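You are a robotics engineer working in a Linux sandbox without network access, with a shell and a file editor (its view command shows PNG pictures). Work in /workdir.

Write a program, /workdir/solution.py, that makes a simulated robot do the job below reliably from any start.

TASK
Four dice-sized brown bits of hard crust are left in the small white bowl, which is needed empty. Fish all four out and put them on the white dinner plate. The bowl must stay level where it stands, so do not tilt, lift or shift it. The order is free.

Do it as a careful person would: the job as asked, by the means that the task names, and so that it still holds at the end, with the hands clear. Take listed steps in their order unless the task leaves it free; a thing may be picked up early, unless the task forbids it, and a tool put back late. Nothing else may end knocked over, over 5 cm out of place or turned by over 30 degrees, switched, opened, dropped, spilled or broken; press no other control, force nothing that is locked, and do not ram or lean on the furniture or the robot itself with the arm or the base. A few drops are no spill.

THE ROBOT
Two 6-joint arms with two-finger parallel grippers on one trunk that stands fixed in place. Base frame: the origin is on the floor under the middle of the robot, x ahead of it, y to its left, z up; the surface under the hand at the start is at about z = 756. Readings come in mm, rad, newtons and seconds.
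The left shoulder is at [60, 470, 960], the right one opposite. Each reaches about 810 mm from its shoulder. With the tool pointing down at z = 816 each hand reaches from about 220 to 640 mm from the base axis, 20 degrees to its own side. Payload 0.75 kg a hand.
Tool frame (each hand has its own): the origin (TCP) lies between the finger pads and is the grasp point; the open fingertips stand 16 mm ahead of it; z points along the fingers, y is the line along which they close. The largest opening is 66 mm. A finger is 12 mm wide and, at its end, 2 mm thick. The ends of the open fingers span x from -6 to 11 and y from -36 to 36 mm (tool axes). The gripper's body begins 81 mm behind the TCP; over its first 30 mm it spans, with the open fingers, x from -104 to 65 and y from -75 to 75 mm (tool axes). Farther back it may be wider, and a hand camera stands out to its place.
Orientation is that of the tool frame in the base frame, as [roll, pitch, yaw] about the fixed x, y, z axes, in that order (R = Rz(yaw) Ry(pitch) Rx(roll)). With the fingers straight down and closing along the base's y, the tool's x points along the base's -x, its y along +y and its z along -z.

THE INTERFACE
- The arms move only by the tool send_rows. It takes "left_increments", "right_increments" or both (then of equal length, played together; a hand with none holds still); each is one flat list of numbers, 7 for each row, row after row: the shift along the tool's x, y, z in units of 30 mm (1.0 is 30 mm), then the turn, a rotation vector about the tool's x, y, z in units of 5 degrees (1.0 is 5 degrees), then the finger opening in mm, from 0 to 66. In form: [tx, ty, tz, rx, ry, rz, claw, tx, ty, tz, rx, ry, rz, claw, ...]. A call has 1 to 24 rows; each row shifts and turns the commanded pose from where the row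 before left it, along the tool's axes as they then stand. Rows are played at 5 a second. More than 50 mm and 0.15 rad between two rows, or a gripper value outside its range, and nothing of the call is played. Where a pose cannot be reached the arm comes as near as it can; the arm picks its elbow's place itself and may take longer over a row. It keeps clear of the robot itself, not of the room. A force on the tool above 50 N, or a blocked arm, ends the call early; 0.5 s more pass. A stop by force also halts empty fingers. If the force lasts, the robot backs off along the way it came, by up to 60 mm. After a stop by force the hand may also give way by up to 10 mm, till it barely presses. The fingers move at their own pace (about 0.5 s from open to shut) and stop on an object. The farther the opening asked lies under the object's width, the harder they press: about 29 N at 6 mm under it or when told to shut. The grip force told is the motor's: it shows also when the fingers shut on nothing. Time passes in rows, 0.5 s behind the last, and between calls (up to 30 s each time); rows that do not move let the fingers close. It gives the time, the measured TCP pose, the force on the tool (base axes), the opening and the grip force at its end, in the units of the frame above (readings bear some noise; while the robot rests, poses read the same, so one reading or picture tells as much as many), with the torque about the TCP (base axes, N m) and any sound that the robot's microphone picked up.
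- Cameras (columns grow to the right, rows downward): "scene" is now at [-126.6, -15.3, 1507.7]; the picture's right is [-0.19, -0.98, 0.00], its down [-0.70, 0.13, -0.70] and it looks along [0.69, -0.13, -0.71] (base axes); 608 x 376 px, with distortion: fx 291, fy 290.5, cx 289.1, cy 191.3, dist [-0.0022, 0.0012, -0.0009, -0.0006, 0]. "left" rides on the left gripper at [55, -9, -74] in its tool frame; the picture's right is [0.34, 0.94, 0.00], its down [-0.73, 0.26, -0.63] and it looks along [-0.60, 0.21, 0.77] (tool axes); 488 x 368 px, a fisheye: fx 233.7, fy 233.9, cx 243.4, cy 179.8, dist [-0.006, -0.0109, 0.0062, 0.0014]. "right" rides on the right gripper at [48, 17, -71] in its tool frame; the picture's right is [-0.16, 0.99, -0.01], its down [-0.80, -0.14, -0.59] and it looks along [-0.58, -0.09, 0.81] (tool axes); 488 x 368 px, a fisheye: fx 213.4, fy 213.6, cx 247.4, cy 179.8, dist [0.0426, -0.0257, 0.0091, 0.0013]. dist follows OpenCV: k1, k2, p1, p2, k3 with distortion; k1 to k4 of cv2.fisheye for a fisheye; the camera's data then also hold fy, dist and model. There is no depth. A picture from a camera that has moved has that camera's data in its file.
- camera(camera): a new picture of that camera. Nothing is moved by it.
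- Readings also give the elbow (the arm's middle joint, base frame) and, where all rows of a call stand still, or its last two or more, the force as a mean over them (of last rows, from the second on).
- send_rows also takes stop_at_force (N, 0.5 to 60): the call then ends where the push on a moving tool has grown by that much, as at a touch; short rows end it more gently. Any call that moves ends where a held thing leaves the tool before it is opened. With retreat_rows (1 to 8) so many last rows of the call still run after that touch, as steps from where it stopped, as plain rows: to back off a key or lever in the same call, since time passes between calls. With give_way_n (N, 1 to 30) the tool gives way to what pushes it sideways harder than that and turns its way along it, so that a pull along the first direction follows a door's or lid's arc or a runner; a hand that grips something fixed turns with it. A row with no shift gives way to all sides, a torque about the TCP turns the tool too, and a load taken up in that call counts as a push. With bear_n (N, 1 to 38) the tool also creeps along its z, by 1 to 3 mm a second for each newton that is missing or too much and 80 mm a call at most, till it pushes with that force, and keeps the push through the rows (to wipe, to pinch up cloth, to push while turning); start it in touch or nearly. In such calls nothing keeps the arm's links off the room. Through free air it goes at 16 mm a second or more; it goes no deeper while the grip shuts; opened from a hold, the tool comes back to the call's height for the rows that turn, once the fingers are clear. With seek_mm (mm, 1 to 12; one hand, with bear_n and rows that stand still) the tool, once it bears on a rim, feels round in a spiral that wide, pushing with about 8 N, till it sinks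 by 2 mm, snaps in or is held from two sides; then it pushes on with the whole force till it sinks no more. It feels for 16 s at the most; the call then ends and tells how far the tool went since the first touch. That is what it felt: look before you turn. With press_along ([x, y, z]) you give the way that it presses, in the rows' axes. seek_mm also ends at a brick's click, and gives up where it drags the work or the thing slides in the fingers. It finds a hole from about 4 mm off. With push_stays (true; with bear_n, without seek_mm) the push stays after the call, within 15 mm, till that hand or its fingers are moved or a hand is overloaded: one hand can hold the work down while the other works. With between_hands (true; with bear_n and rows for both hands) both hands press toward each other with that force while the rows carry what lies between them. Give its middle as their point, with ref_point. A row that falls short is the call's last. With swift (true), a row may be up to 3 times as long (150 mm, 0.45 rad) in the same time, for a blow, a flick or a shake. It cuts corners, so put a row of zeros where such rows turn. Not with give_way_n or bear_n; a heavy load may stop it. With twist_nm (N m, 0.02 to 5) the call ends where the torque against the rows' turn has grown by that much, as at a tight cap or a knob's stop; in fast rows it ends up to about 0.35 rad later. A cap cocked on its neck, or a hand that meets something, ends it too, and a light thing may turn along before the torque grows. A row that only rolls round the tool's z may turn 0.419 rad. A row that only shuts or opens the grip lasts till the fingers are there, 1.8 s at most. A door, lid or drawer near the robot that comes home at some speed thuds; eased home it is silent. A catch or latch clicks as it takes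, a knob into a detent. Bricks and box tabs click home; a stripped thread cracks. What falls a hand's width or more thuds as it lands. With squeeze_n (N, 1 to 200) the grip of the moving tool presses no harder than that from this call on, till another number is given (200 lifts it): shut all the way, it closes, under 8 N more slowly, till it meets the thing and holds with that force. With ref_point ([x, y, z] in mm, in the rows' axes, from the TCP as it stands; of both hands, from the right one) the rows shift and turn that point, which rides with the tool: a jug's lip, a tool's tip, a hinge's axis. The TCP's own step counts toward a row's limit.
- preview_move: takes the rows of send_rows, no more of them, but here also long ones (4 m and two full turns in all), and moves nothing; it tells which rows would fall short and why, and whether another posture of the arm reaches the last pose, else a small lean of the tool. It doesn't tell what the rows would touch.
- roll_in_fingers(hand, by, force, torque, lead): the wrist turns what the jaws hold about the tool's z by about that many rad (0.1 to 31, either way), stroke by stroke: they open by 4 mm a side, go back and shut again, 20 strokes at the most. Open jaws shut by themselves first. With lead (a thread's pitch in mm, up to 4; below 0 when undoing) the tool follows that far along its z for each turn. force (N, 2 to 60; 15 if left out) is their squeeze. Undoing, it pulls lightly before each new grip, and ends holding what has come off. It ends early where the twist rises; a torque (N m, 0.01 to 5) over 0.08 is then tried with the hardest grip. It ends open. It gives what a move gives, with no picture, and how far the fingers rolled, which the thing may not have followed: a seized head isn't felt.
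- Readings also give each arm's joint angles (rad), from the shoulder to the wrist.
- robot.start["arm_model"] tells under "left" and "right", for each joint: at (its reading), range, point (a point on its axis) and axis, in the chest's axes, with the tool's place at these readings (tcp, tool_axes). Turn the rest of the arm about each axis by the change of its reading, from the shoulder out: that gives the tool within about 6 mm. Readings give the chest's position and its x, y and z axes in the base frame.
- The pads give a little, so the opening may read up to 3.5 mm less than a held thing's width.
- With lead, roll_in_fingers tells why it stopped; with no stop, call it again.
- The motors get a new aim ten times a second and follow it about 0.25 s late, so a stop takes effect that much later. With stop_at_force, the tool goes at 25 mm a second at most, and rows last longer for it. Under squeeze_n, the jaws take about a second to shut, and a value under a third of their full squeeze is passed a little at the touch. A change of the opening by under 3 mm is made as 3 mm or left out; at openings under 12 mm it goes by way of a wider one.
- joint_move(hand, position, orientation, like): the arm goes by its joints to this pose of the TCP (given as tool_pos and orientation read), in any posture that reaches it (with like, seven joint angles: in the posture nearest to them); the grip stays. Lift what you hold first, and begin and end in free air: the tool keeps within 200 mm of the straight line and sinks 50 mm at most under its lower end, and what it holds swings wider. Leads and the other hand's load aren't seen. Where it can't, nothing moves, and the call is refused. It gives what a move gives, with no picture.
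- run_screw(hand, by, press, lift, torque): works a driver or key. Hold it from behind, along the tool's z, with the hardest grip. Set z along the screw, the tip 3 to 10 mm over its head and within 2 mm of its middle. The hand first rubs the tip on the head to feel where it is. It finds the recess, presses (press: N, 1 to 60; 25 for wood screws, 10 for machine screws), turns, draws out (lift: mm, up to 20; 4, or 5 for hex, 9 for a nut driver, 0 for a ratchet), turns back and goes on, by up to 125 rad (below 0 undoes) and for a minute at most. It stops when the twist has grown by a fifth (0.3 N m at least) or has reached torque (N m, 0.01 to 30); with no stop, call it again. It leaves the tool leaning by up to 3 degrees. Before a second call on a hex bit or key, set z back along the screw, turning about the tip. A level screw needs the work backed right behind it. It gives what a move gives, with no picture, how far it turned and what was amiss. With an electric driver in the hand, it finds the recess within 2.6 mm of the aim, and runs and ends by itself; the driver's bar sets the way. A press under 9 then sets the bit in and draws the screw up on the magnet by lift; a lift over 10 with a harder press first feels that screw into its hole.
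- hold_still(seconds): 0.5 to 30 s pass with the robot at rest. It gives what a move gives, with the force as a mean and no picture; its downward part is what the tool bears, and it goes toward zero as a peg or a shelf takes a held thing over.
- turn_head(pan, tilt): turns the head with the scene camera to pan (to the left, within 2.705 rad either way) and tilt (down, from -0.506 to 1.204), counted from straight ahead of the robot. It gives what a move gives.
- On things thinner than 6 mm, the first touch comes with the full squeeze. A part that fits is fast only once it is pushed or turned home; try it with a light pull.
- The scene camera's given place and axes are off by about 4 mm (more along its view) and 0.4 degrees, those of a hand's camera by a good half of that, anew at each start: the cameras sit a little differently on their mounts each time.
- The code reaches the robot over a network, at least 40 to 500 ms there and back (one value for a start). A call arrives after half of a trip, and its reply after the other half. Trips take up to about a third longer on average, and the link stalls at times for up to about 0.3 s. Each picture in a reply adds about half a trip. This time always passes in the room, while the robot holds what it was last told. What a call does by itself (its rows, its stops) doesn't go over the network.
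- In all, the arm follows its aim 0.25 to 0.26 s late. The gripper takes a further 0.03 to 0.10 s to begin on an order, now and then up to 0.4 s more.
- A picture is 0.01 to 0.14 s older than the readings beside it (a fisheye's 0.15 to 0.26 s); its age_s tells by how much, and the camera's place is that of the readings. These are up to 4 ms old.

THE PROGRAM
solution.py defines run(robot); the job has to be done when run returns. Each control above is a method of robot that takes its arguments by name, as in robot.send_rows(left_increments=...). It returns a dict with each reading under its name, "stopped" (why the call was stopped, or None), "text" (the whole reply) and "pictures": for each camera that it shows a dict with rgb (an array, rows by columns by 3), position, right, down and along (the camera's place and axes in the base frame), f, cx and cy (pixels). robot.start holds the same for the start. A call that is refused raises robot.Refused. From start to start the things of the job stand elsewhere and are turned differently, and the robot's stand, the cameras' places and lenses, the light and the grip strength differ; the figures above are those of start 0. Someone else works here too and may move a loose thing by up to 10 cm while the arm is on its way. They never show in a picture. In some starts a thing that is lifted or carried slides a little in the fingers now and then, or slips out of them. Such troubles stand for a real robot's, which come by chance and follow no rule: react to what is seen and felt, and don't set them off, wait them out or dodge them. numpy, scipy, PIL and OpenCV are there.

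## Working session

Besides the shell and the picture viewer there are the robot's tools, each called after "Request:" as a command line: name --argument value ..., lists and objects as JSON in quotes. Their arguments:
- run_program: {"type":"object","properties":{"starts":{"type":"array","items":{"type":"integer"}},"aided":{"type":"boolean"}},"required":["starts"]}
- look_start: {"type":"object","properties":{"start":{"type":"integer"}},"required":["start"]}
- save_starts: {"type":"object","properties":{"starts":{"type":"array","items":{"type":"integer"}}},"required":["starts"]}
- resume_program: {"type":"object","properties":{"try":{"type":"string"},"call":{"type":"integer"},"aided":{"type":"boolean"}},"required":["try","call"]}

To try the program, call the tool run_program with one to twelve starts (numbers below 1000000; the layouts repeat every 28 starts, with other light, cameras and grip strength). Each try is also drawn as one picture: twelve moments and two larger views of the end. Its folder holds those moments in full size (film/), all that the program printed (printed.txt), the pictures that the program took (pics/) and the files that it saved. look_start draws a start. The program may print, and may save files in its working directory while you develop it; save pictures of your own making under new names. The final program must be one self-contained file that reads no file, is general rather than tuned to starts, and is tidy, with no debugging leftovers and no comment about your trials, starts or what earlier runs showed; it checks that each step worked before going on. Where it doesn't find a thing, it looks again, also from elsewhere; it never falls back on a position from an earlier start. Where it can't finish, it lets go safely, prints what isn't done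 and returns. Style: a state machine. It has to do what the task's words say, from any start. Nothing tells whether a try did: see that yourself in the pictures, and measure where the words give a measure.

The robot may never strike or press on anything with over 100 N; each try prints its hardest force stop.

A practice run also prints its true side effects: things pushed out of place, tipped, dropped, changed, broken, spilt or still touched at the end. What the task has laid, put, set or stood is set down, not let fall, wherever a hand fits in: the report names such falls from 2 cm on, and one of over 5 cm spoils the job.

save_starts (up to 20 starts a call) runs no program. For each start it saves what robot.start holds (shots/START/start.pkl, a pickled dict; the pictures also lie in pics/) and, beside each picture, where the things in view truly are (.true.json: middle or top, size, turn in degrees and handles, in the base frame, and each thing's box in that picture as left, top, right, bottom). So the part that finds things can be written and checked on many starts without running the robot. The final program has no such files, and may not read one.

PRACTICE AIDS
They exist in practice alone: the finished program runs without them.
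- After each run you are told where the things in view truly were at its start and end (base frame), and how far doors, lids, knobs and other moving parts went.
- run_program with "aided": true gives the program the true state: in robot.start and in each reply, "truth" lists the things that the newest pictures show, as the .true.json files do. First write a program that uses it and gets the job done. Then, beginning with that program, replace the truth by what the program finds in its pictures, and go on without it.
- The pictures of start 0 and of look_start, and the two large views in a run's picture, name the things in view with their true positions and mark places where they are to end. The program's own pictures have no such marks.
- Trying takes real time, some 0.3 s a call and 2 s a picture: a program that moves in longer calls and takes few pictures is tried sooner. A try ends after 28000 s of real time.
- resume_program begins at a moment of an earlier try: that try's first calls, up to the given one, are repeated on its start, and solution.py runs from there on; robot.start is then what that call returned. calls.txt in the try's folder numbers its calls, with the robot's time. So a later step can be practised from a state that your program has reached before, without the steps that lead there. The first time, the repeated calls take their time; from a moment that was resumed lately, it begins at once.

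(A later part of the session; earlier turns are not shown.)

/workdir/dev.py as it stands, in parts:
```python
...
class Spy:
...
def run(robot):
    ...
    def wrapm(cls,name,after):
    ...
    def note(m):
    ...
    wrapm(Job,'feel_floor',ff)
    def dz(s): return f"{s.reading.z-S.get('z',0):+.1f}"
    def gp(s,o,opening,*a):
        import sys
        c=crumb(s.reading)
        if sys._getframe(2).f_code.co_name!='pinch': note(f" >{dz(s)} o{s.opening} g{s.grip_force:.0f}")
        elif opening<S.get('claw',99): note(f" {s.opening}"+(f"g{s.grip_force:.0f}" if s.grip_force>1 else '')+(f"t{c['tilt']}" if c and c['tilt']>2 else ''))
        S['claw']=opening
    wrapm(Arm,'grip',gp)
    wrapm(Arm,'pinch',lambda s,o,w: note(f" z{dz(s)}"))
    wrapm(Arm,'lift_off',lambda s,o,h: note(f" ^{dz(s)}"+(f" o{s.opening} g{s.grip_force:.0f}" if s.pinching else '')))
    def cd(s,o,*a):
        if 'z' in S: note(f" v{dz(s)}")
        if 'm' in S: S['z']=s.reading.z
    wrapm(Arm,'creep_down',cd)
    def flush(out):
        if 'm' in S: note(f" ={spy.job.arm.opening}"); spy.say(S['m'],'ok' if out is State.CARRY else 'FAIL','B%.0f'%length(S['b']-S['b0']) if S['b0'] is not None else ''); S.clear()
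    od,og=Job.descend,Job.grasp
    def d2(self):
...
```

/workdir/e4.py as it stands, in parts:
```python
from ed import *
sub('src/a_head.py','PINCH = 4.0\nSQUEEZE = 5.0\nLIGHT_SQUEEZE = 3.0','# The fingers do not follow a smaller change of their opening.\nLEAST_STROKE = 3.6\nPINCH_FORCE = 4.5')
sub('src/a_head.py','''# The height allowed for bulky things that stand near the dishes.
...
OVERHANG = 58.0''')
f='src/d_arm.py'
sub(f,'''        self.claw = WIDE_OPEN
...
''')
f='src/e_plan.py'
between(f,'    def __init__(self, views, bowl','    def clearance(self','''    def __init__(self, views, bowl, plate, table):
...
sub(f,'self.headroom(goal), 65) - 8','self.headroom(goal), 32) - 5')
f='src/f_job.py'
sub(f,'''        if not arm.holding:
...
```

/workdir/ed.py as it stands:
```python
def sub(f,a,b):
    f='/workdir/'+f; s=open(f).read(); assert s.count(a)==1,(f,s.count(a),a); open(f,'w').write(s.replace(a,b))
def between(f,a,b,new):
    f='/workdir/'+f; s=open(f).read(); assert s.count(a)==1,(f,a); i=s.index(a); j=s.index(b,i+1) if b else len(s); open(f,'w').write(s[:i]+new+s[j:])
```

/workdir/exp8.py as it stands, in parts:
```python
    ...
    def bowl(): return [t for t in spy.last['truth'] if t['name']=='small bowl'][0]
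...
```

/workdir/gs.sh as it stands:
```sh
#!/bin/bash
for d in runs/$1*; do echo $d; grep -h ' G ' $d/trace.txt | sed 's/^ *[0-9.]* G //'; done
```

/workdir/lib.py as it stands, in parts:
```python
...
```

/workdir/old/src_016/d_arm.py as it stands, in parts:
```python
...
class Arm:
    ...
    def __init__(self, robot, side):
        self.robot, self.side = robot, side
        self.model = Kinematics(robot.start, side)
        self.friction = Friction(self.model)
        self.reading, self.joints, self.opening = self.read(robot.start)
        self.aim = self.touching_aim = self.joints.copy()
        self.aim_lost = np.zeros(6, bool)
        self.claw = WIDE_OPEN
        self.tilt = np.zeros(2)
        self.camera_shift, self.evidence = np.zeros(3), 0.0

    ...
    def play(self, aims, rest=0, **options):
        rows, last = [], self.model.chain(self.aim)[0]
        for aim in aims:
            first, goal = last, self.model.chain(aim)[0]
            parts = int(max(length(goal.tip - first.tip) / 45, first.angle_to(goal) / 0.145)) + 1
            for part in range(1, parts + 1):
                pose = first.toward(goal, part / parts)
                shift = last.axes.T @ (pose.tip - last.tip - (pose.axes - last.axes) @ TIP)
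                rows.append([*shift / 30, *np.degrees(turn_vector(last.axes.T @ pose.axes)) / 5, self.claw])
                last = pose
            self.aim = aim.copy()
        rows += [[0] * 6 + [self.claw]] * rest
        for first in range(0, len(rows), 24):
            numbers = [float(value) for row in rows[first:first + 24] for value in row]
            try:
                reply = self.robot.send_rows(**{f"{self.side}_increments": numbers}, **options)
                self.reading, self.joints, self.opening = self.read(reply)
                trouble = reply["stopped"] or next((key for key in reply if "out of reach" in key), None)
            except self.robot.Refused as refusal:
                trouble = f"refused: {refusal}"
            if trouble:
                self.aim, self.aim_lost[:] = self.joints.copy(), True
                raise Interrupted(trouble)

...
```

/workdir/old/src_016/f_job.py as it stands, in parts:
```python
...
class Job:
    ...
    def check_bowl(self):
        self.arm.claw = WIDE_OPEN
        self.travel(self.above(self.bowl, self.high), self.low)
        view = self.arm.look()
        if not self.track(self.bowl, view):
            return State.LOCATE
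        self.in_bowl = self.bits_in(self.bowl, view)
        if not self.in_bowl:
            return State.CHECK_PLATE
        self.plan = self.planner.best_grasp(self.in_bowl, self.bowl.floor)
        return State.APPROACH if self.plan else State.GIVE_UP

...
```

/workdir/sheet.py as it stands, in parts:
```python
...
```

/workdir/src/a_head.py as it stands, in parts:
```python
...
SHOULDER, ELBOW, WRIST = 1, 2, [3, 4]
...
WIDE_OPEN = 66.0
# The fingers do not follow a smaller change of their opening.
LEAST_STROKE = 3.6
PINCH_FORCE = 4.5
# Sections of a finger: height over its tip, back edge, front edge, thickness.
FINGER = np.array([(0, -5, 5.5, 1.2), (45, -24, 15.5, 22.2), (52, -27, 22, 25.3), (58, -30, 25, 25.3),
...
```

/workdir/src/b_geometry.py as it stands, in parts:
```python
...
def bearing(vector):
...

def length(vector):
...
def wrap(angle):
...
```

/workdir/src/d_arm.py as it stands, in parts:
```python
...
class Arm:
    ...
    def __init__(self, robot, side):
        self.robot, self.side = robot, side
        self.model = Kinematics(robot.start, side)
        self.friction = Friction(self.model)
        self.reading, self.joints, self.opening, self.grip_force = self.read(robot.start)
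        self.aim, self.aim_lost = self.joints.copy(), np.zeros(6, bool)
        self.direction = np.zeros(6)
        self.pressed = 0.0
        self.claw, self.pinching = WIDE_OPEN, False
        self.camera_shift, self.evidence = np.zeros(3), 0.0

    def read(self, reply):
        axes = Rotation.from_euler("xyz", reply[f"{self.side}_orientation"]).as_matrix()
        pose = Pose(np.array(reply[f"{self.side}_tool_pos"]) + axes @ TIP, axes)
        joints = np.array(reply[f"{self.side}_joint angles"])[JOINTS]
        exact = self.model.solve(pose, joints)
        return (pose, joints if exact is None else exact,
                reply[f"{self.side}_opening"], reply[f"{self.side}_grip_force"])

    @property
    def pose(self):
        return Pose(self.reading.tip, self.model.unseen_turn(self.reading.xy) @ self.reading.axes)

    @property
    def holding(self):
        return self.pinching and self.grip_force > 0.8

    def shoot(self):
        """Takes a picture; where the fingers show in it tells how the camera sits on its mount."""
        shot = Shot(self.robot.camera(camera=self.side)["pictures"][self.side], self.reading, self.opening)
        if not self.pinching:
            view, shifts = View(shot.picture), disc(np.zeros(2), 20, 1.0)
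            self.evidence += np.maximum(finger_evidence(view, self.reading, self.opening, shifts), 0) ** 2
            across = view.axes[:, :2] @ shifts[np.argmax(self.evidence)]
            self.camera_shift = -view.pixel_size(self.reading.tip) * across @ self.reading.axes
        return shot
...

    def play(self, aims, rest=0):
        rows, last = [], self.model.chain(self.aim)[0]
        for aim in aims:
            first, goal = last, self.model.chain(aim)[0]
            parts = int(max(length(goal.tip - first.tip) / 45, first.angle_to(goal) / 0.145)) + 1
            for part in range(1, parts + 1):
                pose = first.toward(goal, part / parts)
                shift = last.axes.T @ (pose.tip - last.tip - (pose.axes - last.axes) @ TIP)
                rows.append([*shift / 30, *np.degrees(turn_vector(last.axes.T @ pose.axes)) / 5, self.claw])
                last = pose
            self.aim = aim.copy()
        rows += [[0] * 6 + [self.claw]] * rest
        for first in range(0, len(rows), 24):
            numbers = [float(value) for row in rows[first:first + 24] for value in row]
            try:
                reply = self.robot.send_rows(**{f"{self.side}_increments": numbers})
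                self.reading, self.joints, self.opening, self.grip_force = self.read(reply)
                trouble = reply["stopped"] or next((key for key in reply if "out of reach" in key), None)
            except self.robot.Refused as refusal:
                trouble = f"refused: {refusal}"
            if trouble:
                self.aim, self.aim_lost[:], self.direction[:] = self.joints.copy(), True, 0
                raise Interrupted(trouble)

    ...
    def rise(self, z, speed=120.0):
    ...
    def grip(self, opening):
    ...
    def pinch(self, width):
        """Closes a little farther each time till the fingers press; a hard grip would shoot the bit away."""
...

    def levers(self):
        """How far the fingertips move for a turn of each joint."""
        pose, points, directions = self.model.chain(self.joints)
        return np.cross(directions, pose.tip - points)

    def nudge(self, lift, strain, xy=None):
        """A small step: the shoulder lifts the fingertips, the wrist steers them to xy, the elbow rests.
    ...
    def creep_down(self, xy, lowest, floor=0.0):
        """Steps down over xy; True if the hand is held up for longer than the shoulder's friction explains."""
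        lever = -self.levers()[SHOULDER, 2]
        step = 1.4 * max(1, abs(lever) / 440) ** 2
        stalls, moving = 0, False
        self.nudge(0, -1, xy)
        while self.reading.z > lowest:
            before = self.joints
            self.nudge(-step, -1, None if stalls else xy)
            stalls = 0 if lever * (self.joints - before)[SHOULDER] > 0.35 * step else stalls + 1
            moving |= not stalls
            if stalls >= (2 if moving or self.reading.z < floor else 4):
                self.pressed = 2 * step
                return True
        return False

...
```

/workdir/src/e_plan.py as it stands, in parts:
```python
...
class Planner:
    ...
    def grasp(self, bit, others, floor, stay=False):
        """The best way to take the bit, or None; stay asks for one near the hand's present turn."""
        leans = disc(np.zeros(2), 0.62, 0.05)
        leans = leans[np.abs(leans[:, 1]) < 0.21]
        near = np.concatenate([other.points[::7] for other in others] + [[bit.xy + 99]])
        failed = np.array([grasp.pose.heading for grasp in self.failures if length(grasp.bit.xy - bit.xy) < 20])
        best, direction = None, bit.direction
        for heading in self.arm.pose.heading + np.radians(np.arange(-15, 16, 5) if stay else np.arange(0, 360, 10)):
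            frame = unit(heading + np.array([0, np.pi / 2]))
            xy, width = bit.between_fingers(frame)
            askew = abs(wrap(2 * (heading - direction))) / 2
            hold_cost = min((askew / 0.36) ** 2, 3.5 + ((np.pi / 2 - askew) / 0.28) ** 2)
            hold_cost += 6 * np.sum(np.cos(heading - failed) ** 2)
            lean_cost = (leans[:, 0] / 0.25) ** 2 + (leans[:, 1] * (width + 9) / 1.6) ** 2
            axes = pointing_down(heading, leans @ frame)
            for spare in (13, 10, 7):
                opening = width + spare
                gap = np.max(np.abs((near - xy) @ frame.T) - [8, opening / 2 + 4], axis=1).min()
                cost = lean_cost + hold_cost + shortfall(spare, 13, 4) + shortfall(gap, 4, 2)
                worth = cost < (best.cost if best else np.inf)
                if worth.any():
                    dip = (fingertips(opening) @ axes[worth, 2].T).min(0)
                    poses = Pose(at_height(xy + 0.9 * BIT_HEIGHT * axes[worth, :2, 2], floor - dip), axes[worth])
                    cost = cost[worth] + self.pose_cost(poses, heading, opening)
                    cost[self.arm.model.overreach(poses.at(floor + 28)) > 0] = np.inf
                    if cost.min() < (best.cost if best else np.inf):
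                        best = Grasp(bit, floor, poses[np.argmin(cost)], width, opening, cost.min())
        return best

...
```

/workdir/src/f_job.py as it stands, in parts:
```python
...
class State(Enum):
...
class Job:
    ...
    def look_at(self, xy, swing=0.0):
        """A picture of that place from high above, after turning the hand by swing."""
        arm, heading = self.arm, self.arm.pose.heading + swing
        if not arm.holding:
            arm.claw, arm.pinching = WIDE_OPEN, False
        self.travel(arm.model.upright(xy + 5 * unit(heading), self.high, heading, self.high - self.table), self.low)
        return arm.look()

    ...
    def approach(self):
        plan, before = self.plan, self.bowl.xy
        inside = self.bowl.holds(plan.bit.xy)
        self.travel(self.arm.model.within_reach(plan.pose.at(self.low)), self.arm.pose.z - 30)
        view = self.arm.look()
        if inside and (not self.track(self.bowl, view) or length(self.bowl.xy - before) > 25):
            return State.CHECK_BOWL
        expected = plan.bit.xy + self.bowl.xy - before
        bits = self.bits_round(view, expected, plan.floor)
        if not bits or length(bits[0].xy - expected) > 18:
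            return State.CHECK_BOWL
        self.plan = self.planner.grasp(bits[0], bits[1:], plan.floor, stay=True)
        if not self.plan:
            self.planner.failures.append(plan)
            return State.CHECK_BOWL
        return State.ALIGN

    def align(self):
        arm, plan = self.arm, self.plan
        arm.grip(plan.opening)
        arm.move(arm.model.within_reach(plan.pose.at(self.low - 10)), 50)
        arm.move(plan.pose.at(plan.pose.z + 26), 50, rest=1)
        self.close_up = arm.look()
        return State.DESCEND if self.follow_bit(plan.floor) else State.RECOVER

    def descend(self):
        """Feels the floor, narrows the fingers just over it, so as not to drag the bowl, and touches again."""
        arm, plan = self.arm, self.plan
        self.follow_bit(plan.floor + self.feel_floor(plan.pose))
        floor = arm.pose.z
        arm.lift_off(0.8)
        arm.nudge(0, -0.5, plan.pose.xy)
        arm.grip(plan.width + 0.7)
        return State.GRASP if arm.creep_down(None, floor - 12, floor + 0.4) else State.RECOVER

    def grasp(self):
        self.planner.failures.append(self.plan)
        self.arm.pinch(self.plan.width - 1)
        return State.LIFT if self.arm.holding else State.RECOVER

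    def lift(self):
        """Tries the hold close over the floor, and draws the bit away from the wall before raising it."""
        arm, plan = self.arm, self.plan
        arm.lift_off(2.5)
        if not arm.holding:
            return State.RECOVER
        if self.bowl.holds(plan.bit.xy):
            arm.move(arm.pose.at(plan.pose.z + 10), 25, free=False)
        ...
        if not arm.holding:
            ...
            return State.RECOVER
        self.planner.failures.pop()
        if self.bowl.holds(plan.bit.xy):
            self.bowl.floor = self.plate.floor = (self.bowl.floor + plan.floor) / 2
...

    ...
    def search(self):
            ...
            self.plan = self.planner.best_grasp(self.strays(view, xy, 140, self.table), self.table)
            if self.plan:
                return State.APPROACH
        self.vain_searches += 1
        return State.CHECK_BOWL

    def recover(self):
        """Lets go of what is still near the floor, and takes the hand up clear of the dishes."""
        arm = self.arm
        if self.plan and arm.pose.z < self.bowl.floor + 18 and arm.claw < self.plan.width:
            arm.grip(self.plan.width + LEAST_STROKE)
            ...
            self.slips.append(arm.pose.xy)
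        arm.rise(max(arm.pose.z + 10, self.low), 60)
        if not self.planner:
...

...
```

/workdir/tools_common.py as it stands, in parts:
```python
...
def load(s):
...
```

```bash
cd /workdir && sed -n '100,142p' runs/022_start10/trace.txt | sed 's/  */ /g; s/\[ /[/g; s/ \]/]/g' | cut -c1-150; python t_clut.py 022_start10 | tail -1
```

```text
 520.6 grip [390.5 70.2 841.1] [-9.7, 10.3, 1.9] ([390, 65, 773], -35.0, 0, 19) [[423.0, 42.0]] o 22.4 0.0
 521.5 move [389.6 69.7 834.6] h-53 l[13.7 9.7] err [-0. -0.7 0.2] F [-18.8, 22.5, 0.0] o 22.4
 523.3 move [389.6 69.7 800.6] h-53 l[14.3 9.7] err [-0.3 -0.4 -1.1] F [-1.5, -0.2, 3.8] o 22.4
 523.3 pic 11 left
 523.3 bits [392.3 69.6]:188
 523.3 DESCEND
 524.8 move [390.2 70.2 783.6] h-53 l[14.3 9.7] err [1. 0.5 -0.7] F [2.1, -3.1, 4.4] o 22.4
 525.6 creep_down [391.2 70.2 782.2] [4.7, -4.6, 2.8] ([390, 65, 773], -35.0, 0, 19) [[423.0, 42.0]] o 22.4 0.1
 526.4 creep_down [390.8 70.5 779.6] [5.2, -6.2, 3.2] ([390, 65, 773], -35.0, 0, 19) [[423.0, 42.0]] o 22.4 0.1
 527.3 creep_down [390.8 70.6 779.5] [-8.9, 9.8, 4.3] ([390, 65, 773], -35.0, 0, 19) [[423.0, 42.0]] o 22.4 0.1
 528.1 creep_down [388.8 70.5 777.5] [1.8, -1.8, 3.7] ([390, 65, 773], -35.0, 0, 19) [[423.0, 42.0]] o 22.4 0.1
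 528.9 creep_down [388.2 71. 775.] [-12.5, 13.2, 4.2] ([390, 65, 773], -35.0, 0, 19) [[423.0, 42.0]] o 22.4 0.0
 529.8 creep_down [388.6 71.3 774.4] [-14.5, 14.7, 6.0] ([390, 65, 773], -35.0, 0, 19) [[423.0, 42.0]] o 22.0 0.0
 530.6 creep_down [388.6 71.4 774.4] [-7.7, 8.4, 8.0] ([390, 65, 773], -35.0, 0, 19) [[423.0, 42.0]] o 22.0 0.1
 530.6 felt -0.2
 530.6 bits [392.4 69.6]:188
 531.4 lift_off [389.1 71.2 774.2] [7.0, -10.0, -5.9] ([390, 65, 773], -35.0, 0, 19) [[423.0, 42.0]] o 22.2 0.0
 532.3 lift_off [389.1 71.7 774.6] [-2.4, 2.3, -6.6] ([390, 65, 773], -35.0, 0, 19) [[423.0, 42.0]] o 22.4 0.0
 533.1 lift_off [390.5 70.7 776.6] [21.7, -23.7, -5.8] ([390, 65, 773], -35.0, 0, 19) [[423.0, 42.0]] o 22.4 0.1
 533.9 descend [390.4 70.5 777.] [6.0, -7.6, 1.3] ([390, 65, 773], -35.0, 0, 19) [[423.0, 42.0]] o 22.4 0.0
 535.0 grip [390.3 70.3 777.] [1.9, -1.8, 1.7] ([390, 65, 773], -35.0, 0, 19) [[423.0, 42.0]] o 16.5 0.0
 535.8 creep_down [389.3 70.8 774.3] [-10.1, 10.7, 3.5] ([390, 65, 773], -35.0, 0, 19) [[423.0, 42.0]] o 16.5 0.1
 536.6 creep_down [389.2 71.1 773.8] [-5.6, 6.4, 5.0] ([390, 64, 773], -35.0, 0, 19) [[423.0, 42.0]] o 16.5 0.0
 537.5 creep_down [389.4 71.1 773.7] [-15.8, 17.9, 6.7] ([390, 64, 773], -35.0, 0, 19) [[423.0, 42.0]] o 16.3 0.1
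 538.3 creep_down [389.4 71.1 773.6] [-17.0, 20.0, 8.1] ([390, 64, 773], -35.0, 0, 19) [[423.0, 42.0]] o 16.3 0.0
 539.1 creep_down [389.3 71.2 773.6] [3.5, -4.0, 9.5] ([390, 64, 773], -35.0, 0, 19) [[423.0, 42.0]] o 16.3 0.1
 539.9 creep_down [389.6 71. 773.6] [-16.2, 17.0, 10.9] ([390, 64, 773], -36.0, 0, 19) [[423.0, 42.0]] o 16.1 0.2
 540.8 creep_down [389.6 71. 773.6] [3.6, -2.7, 13.3] ([390, 64, 773], -35.0, 0, 19) [[423.0, 42.0]] o 16.1 0.0
 541.7 creep_down [389.6 71.1 773.4] [15.5, -16.1, 16.8] ([390, 64, 773], -35.0, 0, 19) [[423.0, 42.0]] o 16.1 0.1
 541.7 GRASP
 542.8 grip [388.2 69.9 773.8] [-1.4, 2.6, 17.0] ([390, 64, 773], -35.0, 0, 19) [[423.0, 42.0]] o 19.6 0.1
 543.8 grip [389.2 70.6 773.4] [-14.2, 16.4, 13.5] ([389, 63, 773], -41.0, 0, 19) [[422.0, 41.0]] o 14.1 0.1
 544.8 grip [388. 69.7 773.6] [1.7, -2.8, 16.9] ([389, 63, 773], -42.0, 0, 19) [[422.0, 41.0]] o 17.4 0.1
 545.7 grip [389.2 70.6 773.3] [15.1, -15.5, 17.7] ([388, 62, 773], -51.0, 0, 19) [[421.0, 40.0]] o 13.0 0.0
 546.5 grip [388. 69.3 773.7] [4.7, -4.6, 17.4] ([389, 63, 773], -51.0, 0, 19) [[422.0, 41.0]] o 17.2 0.0
 547.5 grip [388.8 69.9 773.2] [-14.1, 16.0, 13.2] ([388, 62, 773], -51.0, 0, 19) [[421.0, 40.0]] o 12.8 0.2
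 548.9 grip [387.8 69.1 773.8] [14.9, -18.0, 16.3] ([388, 62, 773], -51.0, 0, 19) [[421.0, 40.0]] o 16.1 0.0
 549.7 grip [388.8 70. 773.1] [-13.4, 14.7, 12.5] ([388, 62, 773], -50.0, 0, 19) [[421.0, 40.0]] o 12.1 0.6
 550.7 grip [387.7 69.5 773.5] [14.6, -17.2, 16.4] ([387, 62, 773], -50.0, 0, 19) [[421.0, 40.0]] o 15.4 0.1
 552.0 !! stopped in row 1 (left hand): the force on the tool passed its limit at 50 N (the readings are from after the stop); the commanded pose is n
 552.0 G 523s l14,10 w16/23 R2 c19x13 a-18 f-0 e-2,-1 ^+2.1 >+2.5 o16.5 g0 v-1.0 14.1(1) 13.0(1) 12.8 12.1 =11.7(1) FAIL B4
 552.0 RECOVER
 553.5 grip [388. 69.2 774.] [2.1, -1.6, 0.7] ([388, 62, 773], -56.0, 0, 19) [[420.0, 39.0]] o 19.1 0.1
handle -2.5566458150416205
```

View /tmp/s.png

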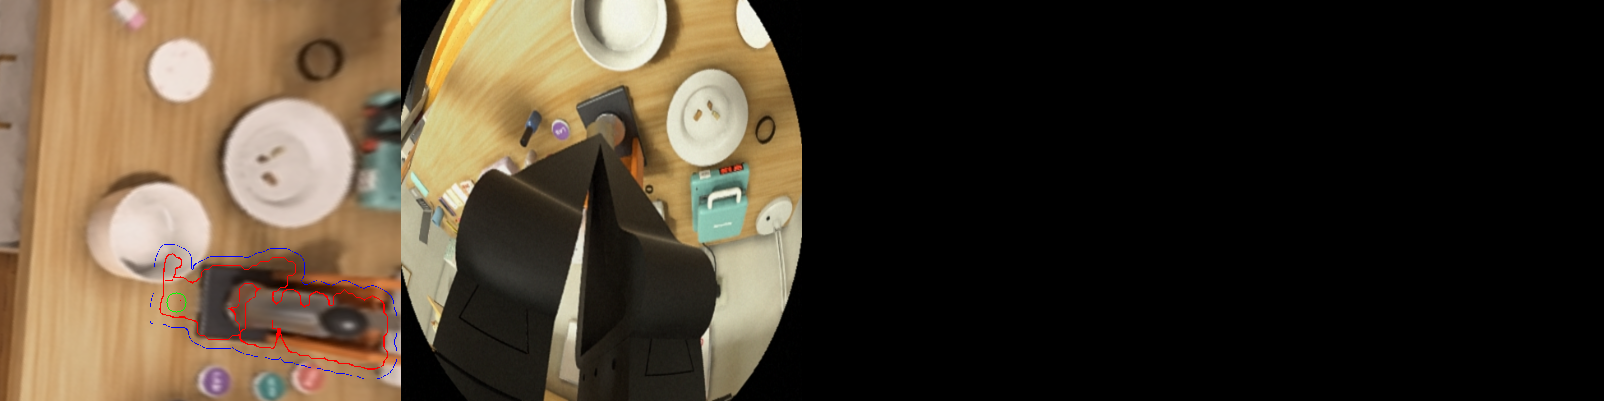

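```bash
cd /workdir && awk '$1>=690 && $1<=702 || $1>=726 && $1<=734 || $1>=652 && $1<=662' runs/022_start10/trace.txt | grep -v ' G ' | sed 's/  */ /g; s/\[ /[/g; s/ \]/]/g' | cut -c1-150; grep -n "squeeze" runs/020_start3/solution.py runs/021_start4/solution.py | cut -c1-170; grep -n "^SQUEEZE\|^HOLD\|^GRIP" runs/02[01]_start4/solution.py; ./gs.sh 020; ./gs.sh 021
```

```text
 652.6 grip [390.5 68.3 773.8] [5.0, -5.4, 2.8] ([391, 62, 773], -37.0, 0, 19) [[422.0, 36.0]] o 12.8 0.0
 653.5 creep_down [390.2 68.7 772.3] [5.8, -6.7, 9.1] ([391, 61, 773], -37.0, 0, 19) [[422.0, 36.0]] o 12.8 0.1
 654.3 creep_down [390.3 68.7 772.4] [-18.0, 19.1, 8.2] ([391, 61, 773], -37.0, 0, 19) [[422.0, 36.0]] o 12.8 0.1
 655.1 creep_down [390.3 68.7 772.3] [3.7, -6.1, 11.6] ([391, 61, 773], -37.0, 0, 19) [[422.0, 36.0]] o 12.8 0.0
 656.0 creep_down [390.5 68.7 772.3] [-15.2, 18.6, 11.7] ([391, 61, 773], -37.0, 0, 19) [[422.0, 36.0]] o 12.8 0.1
 656.8 creep_down [390.4 68.8 772.3] [4.2, -4.1, 13.6] ([391, 61, 773], -37.0, 0, 19) [[422.0, 36.0]] o 12.8 0.1
 657.6 creep_down [390.4 68.7 772.3] [3.4, -3.1, 14.4] ([391, 61, 773], -37.0, 0, 19) [[422.0, 36.0]] o 12.8 0.1
 657.6 GRASP
 658.5 grip [391.4 68.9 772.5] [3.7, -3.0, 14.5] ([391, 60, 773], -37.0, 0, 19) [[421.0, 36.0]] o 16.3 0.1
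 659.3 grip [390.4 68. 772.5] [-1.3, 0.2, 14.0] ([391, 61, 774], -41.0, 1, 19) [[422.0, 36.0]] o 11.0 7.4
 659.3 LIFT
 660.6 lift_off [390.4 68.6 773.2] [-4.4, 5.2, -1.9] ([391, 62, 773], -43.0, 0, 19) [[422.0, 36.0]] o 11.0 0.9
 661.5 lift_off [390.6 68.6 772.4] [6.5, -7.1, -3.2] ([391, 62, 773], -43.0, 0, 19) [[422.0, 36.0]] o 11.2 1.4
 690.0 grip [392.7 68. 778.1] [3.4, -2.6, 3.6] ([391, 62, 773], -41.0, 0, 19) [[422.0, 36.0]] o 13.4 0.0
 690.9 creep_down [391.5 69.7 772.7] [-18.6, 20.8, 3.0] ([391, 62, 773], -41.0, 0, 19) [[422.0, 36.0]] o 13.4 0.0
 691.7 creep_down [391.5 69.7 772.6] [6.1, -7.9, 7.7] ([391, 62, 773], -41.0, 0, 19) [[422.0, 36.0]] o 13.2 0.0
 692.6 creep_down [391.5 69.7 772.5] [-2.7, 2.7, 4.0] ([391, 62, 773], -41.0, 0, 19) [[422.0, 36.0]] o 13.2 0.0
 692.6 GRASP
 694.3 grip [392. 70.1 772.6] [8.2, -8.4, 2.2] ([391, 61, 773], -40.0, 0, 19) [[422.0, 35.0]] o 17.2 0.0
 695.3 grip [391.6 69.8 772.6] [7.3, -10.4, 1.5] ([392, 62, 773], -40.0, 0, 19) [[422.0, 36.0]] o 12.1 0.7
 696.6 grip [392. 70.2 772.7] [8.5, -9.2, 0.9] ([391, 62, 773], -40.0, 0, 19) [[422.0, 36.0]] o 15.2 0.0
 698.3 grip [392.2 69.8 773.5] [8.0, -9.5, 0.8] ([392, 63, 773], -43.0, 0, 19) [[422.0, 36.0]] o 10.8 0.8
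 700.0 grip [392.2 69.9 773.5] [6.8, -8.4, -0.1] ([392, 63, 773], -43.0, 0, 19) [[422.0, 36.0]] o 14.7 0.1
 700.9 grip [392.2 69.8 773.6] [7.4, -7.8, 2.0] ([392, 63, 774], -43.0, 1, 19) [[422.0, 36.0]] o 9.2 9.6
 700.9 LIFT
 701.7 lift_off [392.3 68.5 777.5] [20.4, -23.2, -3.5] ([393, 63, 775], -40.0, 19, 19) [[423.0, 35.0]] o 6.8 15.9
 726.4 creep_down [394.5 67.7 773.1] [1.6, -3.1, 5.2] ([392, 63, 773], -40.0, 0, 19) [[423.0, 35.0]] o 13.0 0.0
 727.2 creep_down [394.6 67.8 772.6] [-17.0, 19.4, 5.9] ([392, 63, 773], -40.0, 0, 19) [[423.0, 35.0]] o 13.0 0.1
 728.0 creep_down [394.5 67.9 772.6] [3.4, -3.8, 7.6] ([392, 63, 773], -40.0, 0, 19) [[423.0, 35.0]] o 13.0 0.0
 729.1 creep_down [394.5 68. 772.7] [15.3, -18.7, 12.2] ([392, 62, 773], -40.0, 0, 19) [[423.0, 35.0]] o 13.0 0.0
 729.1 GRASP
 729.9 grip [395. 68.8 772.8] [-15.9, 18.6, 8.1] ([392, 62, 773], -40.0, 0, 19) [[422.0, 35.0]] o 16.7 0.1
 731.1 grip [394.2 68. 772.5] [13.9, -16.8, 12.0] ([392, 63, 774], -47.0, 1, 19) [[423.0, 36.0]] o 10.6 5.0
 731.1 LIFT
 732.0 lift_off [394.2 68.2 772.7] [7.6, -10.0, -5.5] ([392, 63, 774], -48.0, 8, 19) [[423.0, 36.0]] o 9.9 4.2
 733.3 lift_off [395.2 68.1 774.4] [22.3, -24.5, -5.0] ([393, 63, 773], -48.0, 0, 19) [[423.0, 36.0]] o 12.8 0.1
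runs/020_start3/solution.py:615:    def grip(self, opening, squeeze=200):
runs/020_start3/solution.py:617:        self.play([], rest=1, squeeze_n=squeeze)
runs/021_start4/solution.py:623:    def grip(self, opening, squeeze=200):
runs/021_start4/solution.py:625:        self.play([], rest=1, squeeze_n=squeeze)
runs/020_start4/solution.py:26:SQUEEZE = 4.0
runs/021_start4/solution.py:27:SQUEEZE = 5.0
runs/020_start10
31s l6,3 w12/26 R6 c17x11 a-10 f-3 e1,-1(1) ^+1.6 >+1.6 o16.1 g0 v+0.0 >-0.2 o9.0 g9(1) ^+6.1 o9.0 g9 =9.0 ok B1
86s l-14,6 w14/28 R4 c19x11 a-14 f+2 e2,-2 ^+1.3 f-0 e-3,-2(1) ^+2.9 f+9 e-1,-2 ^+17.2 =27.5 FAIL B1
126s l26,-3 w22/36 R6 c21x11 a70 f-2 e0,-1(1) ^+0.9 >+0.9 o26.0 g0 v+0.2 >+0.3 o19.6 g4 t7(1) =5.3 FAIL B0
166s l20,3 w19/29 R5 c19x11 a-79 f+2 e-1,1(1) ^+2.5 >+2.4 o23.1 g0 v-0.1 >-0.2 o16.9 g5(1) ^+2.9 o16.9 g5 =4.2 FAIL B0
197s l11,3 w16/26 R6 c19x11 a17 f-1 e-2,1(2) ^+0.8(1) >+0.9 o19.6 g0 t136 v+0.1 >-0.4 o6.8 g15 t92(1) ^+3.3 o6.8 g14(1) =6.8 ok B1
258s l14,11 w14/24 R3 c19x13 a1 f+2 e-1,1(1) ^+3.1(1) >+2.8 o18.0 g0 v-0.3 >+4.1 o4.0 g0 ^+3.5 o4.0 g0 =4.0 FAIL B1
292s l29,0 w22/36 R6 c21x11 a77 f-1 e-0,-1(2) ^+1.1(1) >+1.1 o25.5 g0 v+0.3 >+0.0 o17.8 g4(1) ^+4.7 o11.7 g3 =11.7 FAIL B1
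334s l-11,-6 w17/27 R5 c21x11 a12 f+0 e-1,1 ^+3.0(1) >+3.1 o20.0 g0 v-0.2 >+1.0 o9.5 g9(4) ^+4.4 o9.5 g9 =9.5 ok B4
402s l29,-3 w20/27 R0 c19x13 a80 f+1 e-1,-1 ^+1.5 >+0.8 o22.9 g0 v+0.4 >+3.2 o8.4 g3 ^+2.8 o4.0 g0 =4.0 FAIL B0
435s l20,3 w21/28 R0 c19x13 a40 f+1 e1,0 ^+0.8 >+0.8 o24.0 g0 v+0.1 >+0.7 o14.5 g4(1) =4.0 FAIL B1
470s l20,3 w15/22 R2 c19x13 a-7 f+1 e-1,-0 ^+1.7(1) >+1.5 o17.8 g0 v-0.1 >+0.2 o10.6 g4(2) ^+2.7 o9.2 g15(1) =3.3(6) FAIL B7
runs/020_start3
31s l11,-3 w13/27 R6 c19x12 a-2 f-4 e0,-1(2) ^+1.3(1) >+1.8 o17.0 g0 v+0.3 >+0.8 o9.7 g5(3) ^+5.0 o9.7 g5 =9.7 ok B5
105s l23,-3 w17/31 R5 c23x12 a-20 f+0 e1,-0(1) ^+0.8(1) >+3.1 o20.6 g0 v+0.1 >+0.0 o10.9 g6(3) ^+4.0 o10.9 g6 =10.9 ok B3
172s l26,0 w14/28 R6 c19x11 a14 f-4 e-2,-2(2) ^+0.9(1) >+1.4 o18.0 g0 v+0.2 >-0.0 o10.2 g5(3) ^+3.8 o10.2 g5 =10.2 ok B4
246s l14,0 w19/33 R6 c18x12 a82 f+1 e-0,-2(2) ^+1.2 >+1.7 o22.8 g0 v+0.1 >+0.2 o17.3 g4(4) ^+3.3 o17.3 g3(1) =17.2 ok B3
runs/020_start4
27s l6,0 w12/26 R8 c18x12 a-24 f-5 e1,-1(1) ^+4.3(1) >+4.3 o15.6 g0 v+0.4 >+2.3 o9.4 g2(3) ^+6.5 o9.4 g3 =9.4 ok B3
82s l17,0 w13/27 R6 c19x11 a-0 f-3 e-2,-0(1) ^+1.8(1) >+2.3 o16.9 g0 v-0.1 >-0.0 o9.9 g11(2) ^+4.0 o9.9 g11 =9.9 ok B2
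144s l20,0 w16/30 R7 c18x12 a12 f-0 e-1,1(1) ^+1.7(2) >+3.6 o16.9 g0 v+0.2 >+1.6 o8.6 g6(1) ^+2.6 o8.6 g5 =8.1 ok B1
204s l26,0 w23/37 R7 c24x13 a-73 f+2 e-0,-1(1) ^+3.0(1) f+0 e-2,1(1) ^+1.1(1) >+1.6 o26.5 g0 v+0.4 >+1.7 o17.4 g3(1) ^+3.3 o12.5 g6(3) =12.5 FAIL B6
246s l26,0 w26/40 R2 c24x13 a84 f+3 e-1,3(1) ^+2.6(1) >+2.7 o29.6 g0 v+0.5 >+2.1 o19.5 g2 t3(1) ^+4.6 o19.5 g2(1) =19.5 ok B0
runs/021_start10
30s l-6,-3 w10/23 R7 c17x11 a-10 f-3 e0,-0 ^+1.0 >+2.6 o7.9 g4 >+2.7 o11.7 g0 v-0.5 p5 >+0.1 o11.9 g4 t7 ^+3.9 o9.7 g2(1) =9.7 ok B1
93s l11,-3 w16/29 R6 c19x11 a-39 f+1 e1,2(3) ^+2.9(1) >+3.3 o12.3 g3 t3(1) >+3.2 o16.1 g0 v+0.1 p4 >-0.1 o9.9 g8(2) ^+3.3 o9.9 g8 =9.7 ok B6
166s l23,-3 w20/30 R5 c21x11 a72 f-2 e-1,-1(1) ^+1.8 =16.5(1) FAIL B2
201s l14,11 w13/23 R5 c19x13 a6 f+1 e1,1 ^+2.1(1) >+1.6 o10.1 g0 >+1.6 o14.1 g0 v-0.8 p6(1) >-0.4 o10.1 g18(1) =5.5(4) FAIL B4
248s l26,0 w20/33 R5 c21x11 a78 f-2 e0,1 ^+1.3 >+1.0 o18.7 g2 >+1.1 o22.7 g0 v-0.2 p7(1) >+0.4 o16.3 g5(1) ^+4.0 o9.9 g2(1) =4.0 FAIL B3
305s l-14,0 w18/25 R-1 c19x13 a37 f+1 e1,-0 ^+1.0 >+0.3 o14.5 g4 >+0.4 o18.3 g0 v-0.1 p6 >-0.0 o14.3 g4(1) ^+4.0 o6.6 g3(1) =4.6(1) FAIL B1
358s l26,-6 w17/27 R4 c21x11 a-42 f-2 e-1,-0(1) ^+2.4 >+4.1 o13.6 g0 >+4.1 o17.6 g0 v-0.4 p4(1) >-0.1 o14.3 g5(1) =3.3(2) FAIL B3
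396s l26,-3 w11/21 R5 c21x11 a-9 f-3 e-0,0(1) ^+1.2(1) >-0.4 o8.8 g20 t7 >-0.2 o12.8 g0(2) v-0.2 p5(1) >+0.0 o9.9 g4(1) ^+3.6 o9.9 g4 =9.9 ok B4
464s l14,-3 w13/20 R1 c19x13 a-3 f+2 e-1,0 ^+1.3(1) >+2.5 o8.8 g10 t3 >+3.6 o12.8 g0(1) v-0.4 p5(1) >+0.1 o9.9 g4(1) =4.6 FAIL B4
runs/021_start4
27s l3,0 w10/23 R6 c18x12 a-24 f-5 e1,-1(2) ^+1.0(1) =7.3(1) FAIL B1
58s l11,3 w12/25 R7 c19x11 a5 f-6 e0,-0(1) ^+0.9(1) >-0.1 o9.6 g8 >+0.1 o13.3 g0(10) v-0.5 p5(1) >+0.1 o9.4 g13(2) ^+4.4 o9.4 g12(1) =9.4 ok B12
127s l14,3 w14/27 R6 c18x12 a10 f-1 e-0,0(1) ^+1.2(1) >+1.3 o10.9 g0 >+1.4 o15.1 g0 v-0.4 p6(1) >+0.5 o9.9 g4 t3(1) ^+4.1 o8.6 g4 =8.6 ok B1
195s l11,0 w11/24 R6 c18x12 a-6 f-2 e0,0 ^+3.1 =6.5(2) FAIL B2
226s l26,-3 w20/30 R4 c24x13 a-49 f+1 e0,0(1) ^+1.2(1) >+1.9 o15.1 g0 >+1.9 o19.2 g0 v-0.3 p5(3) >-0.3 o4.9 g0(7) =4.9 FAIL B10
261s l9,0 w13/26 R8 c24x13 a-6 f-1 e-0,0 ^+1.6 >+1.7 o12.0 g2 >+1.7 o15.9 g0 v-0.4 p4(1) >+0.1 o11.2 g7(1) ^+6.4 o11.2 g6(1) =11.2 ok B3
322s l17,6 w16/26 R5 c18x12 a66 f-1 e0,0 ^+1.1 >+0.6 o18.2 g4 >+0.6 o22.1 g0 v-0.6 p5(1) >-0.2 o17.7 g6(3) ^+4.8 o17.7 g5(1) =17.7 ok B3
```

```bash
cd /workdir && cat tools_common.py; python - <<'E'
from lib import *
import json
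for s in range(40):
    T={}
    for f in glob.glob(f'shots/{s}/pics/*.true.json')+glob.glob(f'shots/{s}/*.true.json'):
        d=json.load(open(f)); d=d if isinstance(d,list) else next(v for v in d.values() if isinstance(v,list))
        for t in d:
            if 'crumb' in t['name'] or t['name']=='small bowl': T[(t['name'],tuple(t['centre']))]=t
    b=[t for t in T.values() if t['name']=='small bowl'][0]
    out=[]
    for t in sorted([t for t in T.values() if 'crumb' in t['name']],key=lambda t:t['size']):
        v=np.array(t['centre'][:2])-b['centre'][:2]
        out.append('%gx%gx%g r%d a%d'%(*t['size'],length(v),abs(np.degrees(wrap(2*(bearing(v)-np.radians(t['yaw'])))/2))))
    print(s,'R%d'%(b['size'][0]/2),' | '.join(out))
E
```

```text
import pickle, json, glob, os, numpy as np, cv2
def load(s):
    return pickle.load(open(f'/workdir/shots/{s}/start.pkl','rb'))
def truth(s):
    out={}
    for f in glob.glob(f'/workdir/shots/{s}/pics/*.true.json'):
        for t in json.load(open(f))['things']:
            out[(t['name'],tuple(t.get('centre',t.get('top',[]))))]=t
    return list(out.values())
0 R72 17x11x8 r26 a83 | 17x12x8 r25 a54 | 19x11x8 r22 a14 | 21x12x8 r30 a41
1 R67 18x12x8 r36 a80 | 20x12x8 r33 a38 | 22x12x8 r18 a1
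2 R65 18x12x8 r39 a44 | 18x12x9 r30 a14 | 20x12x8 r21 a28 | 21x11x8 r34 a79
3 R69 18x12x7 r26 a78 | 19x11x9 r41 a11 | 19x12x9 r22 a39 | 23x12x8 r37 a25
4 R74 18x12x7 r26 a18 | 18x12x8 r37 a25 | 19x11x8 r29 a33 | 24x13x8 r35 a86
5 R68 17x11x8 r20 a47 | 18x12x8 r36 a85 | 21x12x8 r37 a15 | 24x13x8 r34 a59
6 R69 18x12x8 r38 a63 | 19x12x9 r21 a86 | 19x13x8 r25 a34 | 21x11x8 r19 a21
7 R66 17x11x7 r20 a51 | 18x12x8 r33 a40 | 19x12x9 r19 a16 | 23x12x8 r21 a27
8 R68 18x12x8 r33 a34 | 19x13x8 r33 a78 | 20x12x9 r26 a64 | 24x13x8 r20 a18
9 R67 18x12x8 r28 a86 | 21x13x7 r32 a20
10 R68 17x11x8 r17 a53 | 19x11x8 r26 a48 | 19x13x7 r35 a40 | 21x11x8 r37 a56
11 R68 17x11x8 r21 a46 | 18x12x8 r38 a24 | 20x12x8 r31 a46 | 21x12x8 r37 a60
12 R70 17x11x8 r23 a65 | 18x12x8 r36 a18 | 21x13x9 r23 a38 | 22x12x8 r37 a13Traceback (most recent call last):
  File "<stdin>", line 9, in <module>
IndexError: list index out of range
```

```bash
cd /workdir && grep -n -A3 "def holding\|def grip\|def play" runs/020_start4/solution.py | cut -c1-150; grep -n "SQUEEZE\|PINCH\|squeeze" runs/020_start4/solution.py | cut -c1-150; grep -n -A22 "def descend" runs/020_start4/solution.py | cut -c1-150
```

```text
533:    def holding(self):
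534-        return self.claw == PINCH and self.opening > PINCH + 1 and self.grip_force > 1
535-
536-    def shoot(self):
--
557:    def play(self, aims, rest=0, **options):
558-        rows, last = [], self.model.chain(self.aim)[0]
559-        for aim in aims:
560-            first, goal = last, self.model.chain(aim)[0]
--
615:    def grip(self, opening, squeeze=200):
616-        self.claw = float(min(opening, WIDE_OPEN))
617-        self.play([], rest=1, squeeze_n=squeeze)
618-
25:PINCH = 4.0
26:SQUEEZE = 4.0
534:        return self.claw == PINCH and self.opening > PINCH + 1 and self.grip_force > 1
615:    def grip(self, opening, squeeze=200):
617:        self.play([], rest=1, squeeze_n=squeeze)
1052:            arm.grip(plan.width + 2.5, SQUEEZE)
1055:        arm.grip(PINCH, SQUEEZE)
1120:        if arm.claw == PINCH and arm.pose.z < self.bowl.floor + 16:
1122:        elif arm.claw == PINCH and not arm.holding:
1202:    wrapm(Arm,'lift_off',lambda s,o,h: note(f" ^{dz(s)}"+(f" o{s.opening} g{s.grip_force:.0f}" if s.claw==PINCH else '')))
1034:    def descend(self):
1035-        arm, plan, lead = self.arm, self.plan, np.zeros(2)
1036-        self.planner.failures.append(plan)
1037-        for allowed in (2.8, 3.5, 5.0):
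1038-            goal = Pose(plan.pose.tip + at_height(lead, 0), plan.pose.axes)
1039-            self.follow_bit(plan.floor + self.feel_floor(goal))
1040-            along, across = np.abs((plan.pose.tip - arm.pose.tip) @ plan.pose.axes[:, :2])
1041-            if along < allowed and across < max(allowed, (plan.opening - plan.width) / 2 - 2):
1042-                return State.GRASP
1043-            lead = (goal.xy - arm.pose.xy) / 2
1044-            arm.lift_off(1)
1045-            arm.move(arm.pose.at(plan.pose.z + 24), 50)
1046-        return State.RECOVER
1047-
1048-    def grasp(self):
1049-        arm, plan = self.arm, self.plan
1050-        if NARROW:
1051-            arm.lift_off(0.6)
1052-            arm.grip(plan.width + 2.5, SQUEEZE)
1053-            arm.touch_again()
1054-        arm.ease()
1055-        arm.grip(PINCH, SQUEEZE)
1056-        width = arm.opening
```

```bash
cd /workdir && python - <<'E'
from ed import *
sub('src/a_head.py','''# The fingers do not follow a smaller change of their opening.
LEAST_STROKE = 3.6
PINCH_FORCE = 4.5
''','''# The fingers overshoot an opening under NARROW. A hard grip would shoot a bit away, so it is
# pinched lightly, toward an opening that it cannot fit into.
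NARROW = 12.6
PINCH = 4.0
SQUEEZE = 4.0
''')
sub('src/d_arm.py','self.claw, self.pinching = WIDE_OPEN, False','self.claw = WIDE_OPEN')
between('src/d_arm.py','''    @property
    def holding''','    def shoot','''    @property
    def pinching(self):
        return self.claw == PINCH

    @property
    def holding(self):
        return self.pinching and self.opening > PINCH + 1 and self.grip_force > 1

''')
sub('src/d_arm.py','def play(self, aims, rest=0):','def play(self, aims, rest=0, **options):')
sub('src/d_arm.py','''numbers})''','''numbers}, **options)''')
between('src/d_arm.py','    def grip(','    def levers','''    def grip(self, opening, squeeze=200):
        self.claw = float(min(opening, WIDE_OPEN))
        self.play([], rest=1, squeeze_n=squeeze)

''')
between('src/d_arm.py','        lever = -self.levers()[SHOULDER, 2]','            moving |=','''        levers = self.levers()[:, 2]
        step = 1.4 * max(1, abs(levers[SHOULDER]) / 440) ** 2
        stalls, moving = 0, False
        self.nudge(0, -1, xy)
        while self.reading.z > lowest:
            before = self.joints
            self.nudge(-step, -1, None if stalls else xy)
            sunk = (levers * (before - self.joints))[[SHOULDER, ELBOW]].sum()
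            stalls = 0 if sunk > 0.35 * step else stalls + 1
''')
sub('src/f_job.py','arm.claw, arm.pinching = WIDE_OPEN, False','arm.claw = WIDE_OPEN')
sub('src/f_job.py','arm.grip(plan.width + 0.7)','arm.grip(max(plan.width + 1, NARROW))')
sub('src/f_job.py','''        self.planner.failures.append(self.plan)
        self.arm.pinch(self.plan.width - 1)
''','''        self.arm.grip(PINCH, SQUEEZE)
''')
sub('src/f_job.py','''        self.planner.failures.pop()
''','')
between('src/f_job.py','        self.plan = self.planner.grasp(bits[0], bits[1:], plan.floor, stay=True)','    def align','''        closer = self.planner.grasp(bits[0], bits[1:], plan.floor, stay=True)
        if closer and closer.cost < plan.cost + 5:
            self.plan = closer
            return State.ALIGN
        self.plan = self.planner.grasp(bits[0], bits[1:], plan.floor)
        return State.APPROACH if self.plan else State.CHECK_BOWL

''')
between('src/f_job.py','        if self.plan and arm.pose.z < self.bowl.floor + 18','        arm.rise(max(arm.pose.z + 10','''        if self.plan:
            self.planner.failures.append(self.plan)
            if arm.pinching and arm.pose.z < self.plan.floor + 18:
                arm.grip(max(self.plan.width + 4, NARROW))
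            elif arm.pinching and not arm.holding:
                self.slips.append(arm.pose.xy)
''')
sub('src/e_plan.py','''            lean_cost = (leans[:, 0] / 0.25) ** 2 + (leans[:, 1] * (width + 9) / 1.6) ** 2
''','''            lean_cost = (leans[:, 0] / (0.3 - 0.1 * askew)) ** 2 + (leans[:, 1] * (width + 9) / 1.6) ** 2
''')
sub('dev.py',"    wrapm(Arm,'pinch',lambda s,o,w: note(f\" z{dz(s)}\"))\n","")
between('dev.py',"        if sys._getframe(2).f_code.co_name!='pinch'","    wrapm(Arm,'grip'",'''        note(f" >{dz(s)} o{s.opening}"+(f" g{s.grip_force:.0f}" if s.grip_force>.6 else '')+(f" t{c['tilt']}" if c and c['tilt']>2 else ''))
''')
E
cat src/*.py dev.py > solution.py; python -m pyflakes src/../solution.py 2>&1 | head
```

```text
python3.13: No module named pyflakes
```

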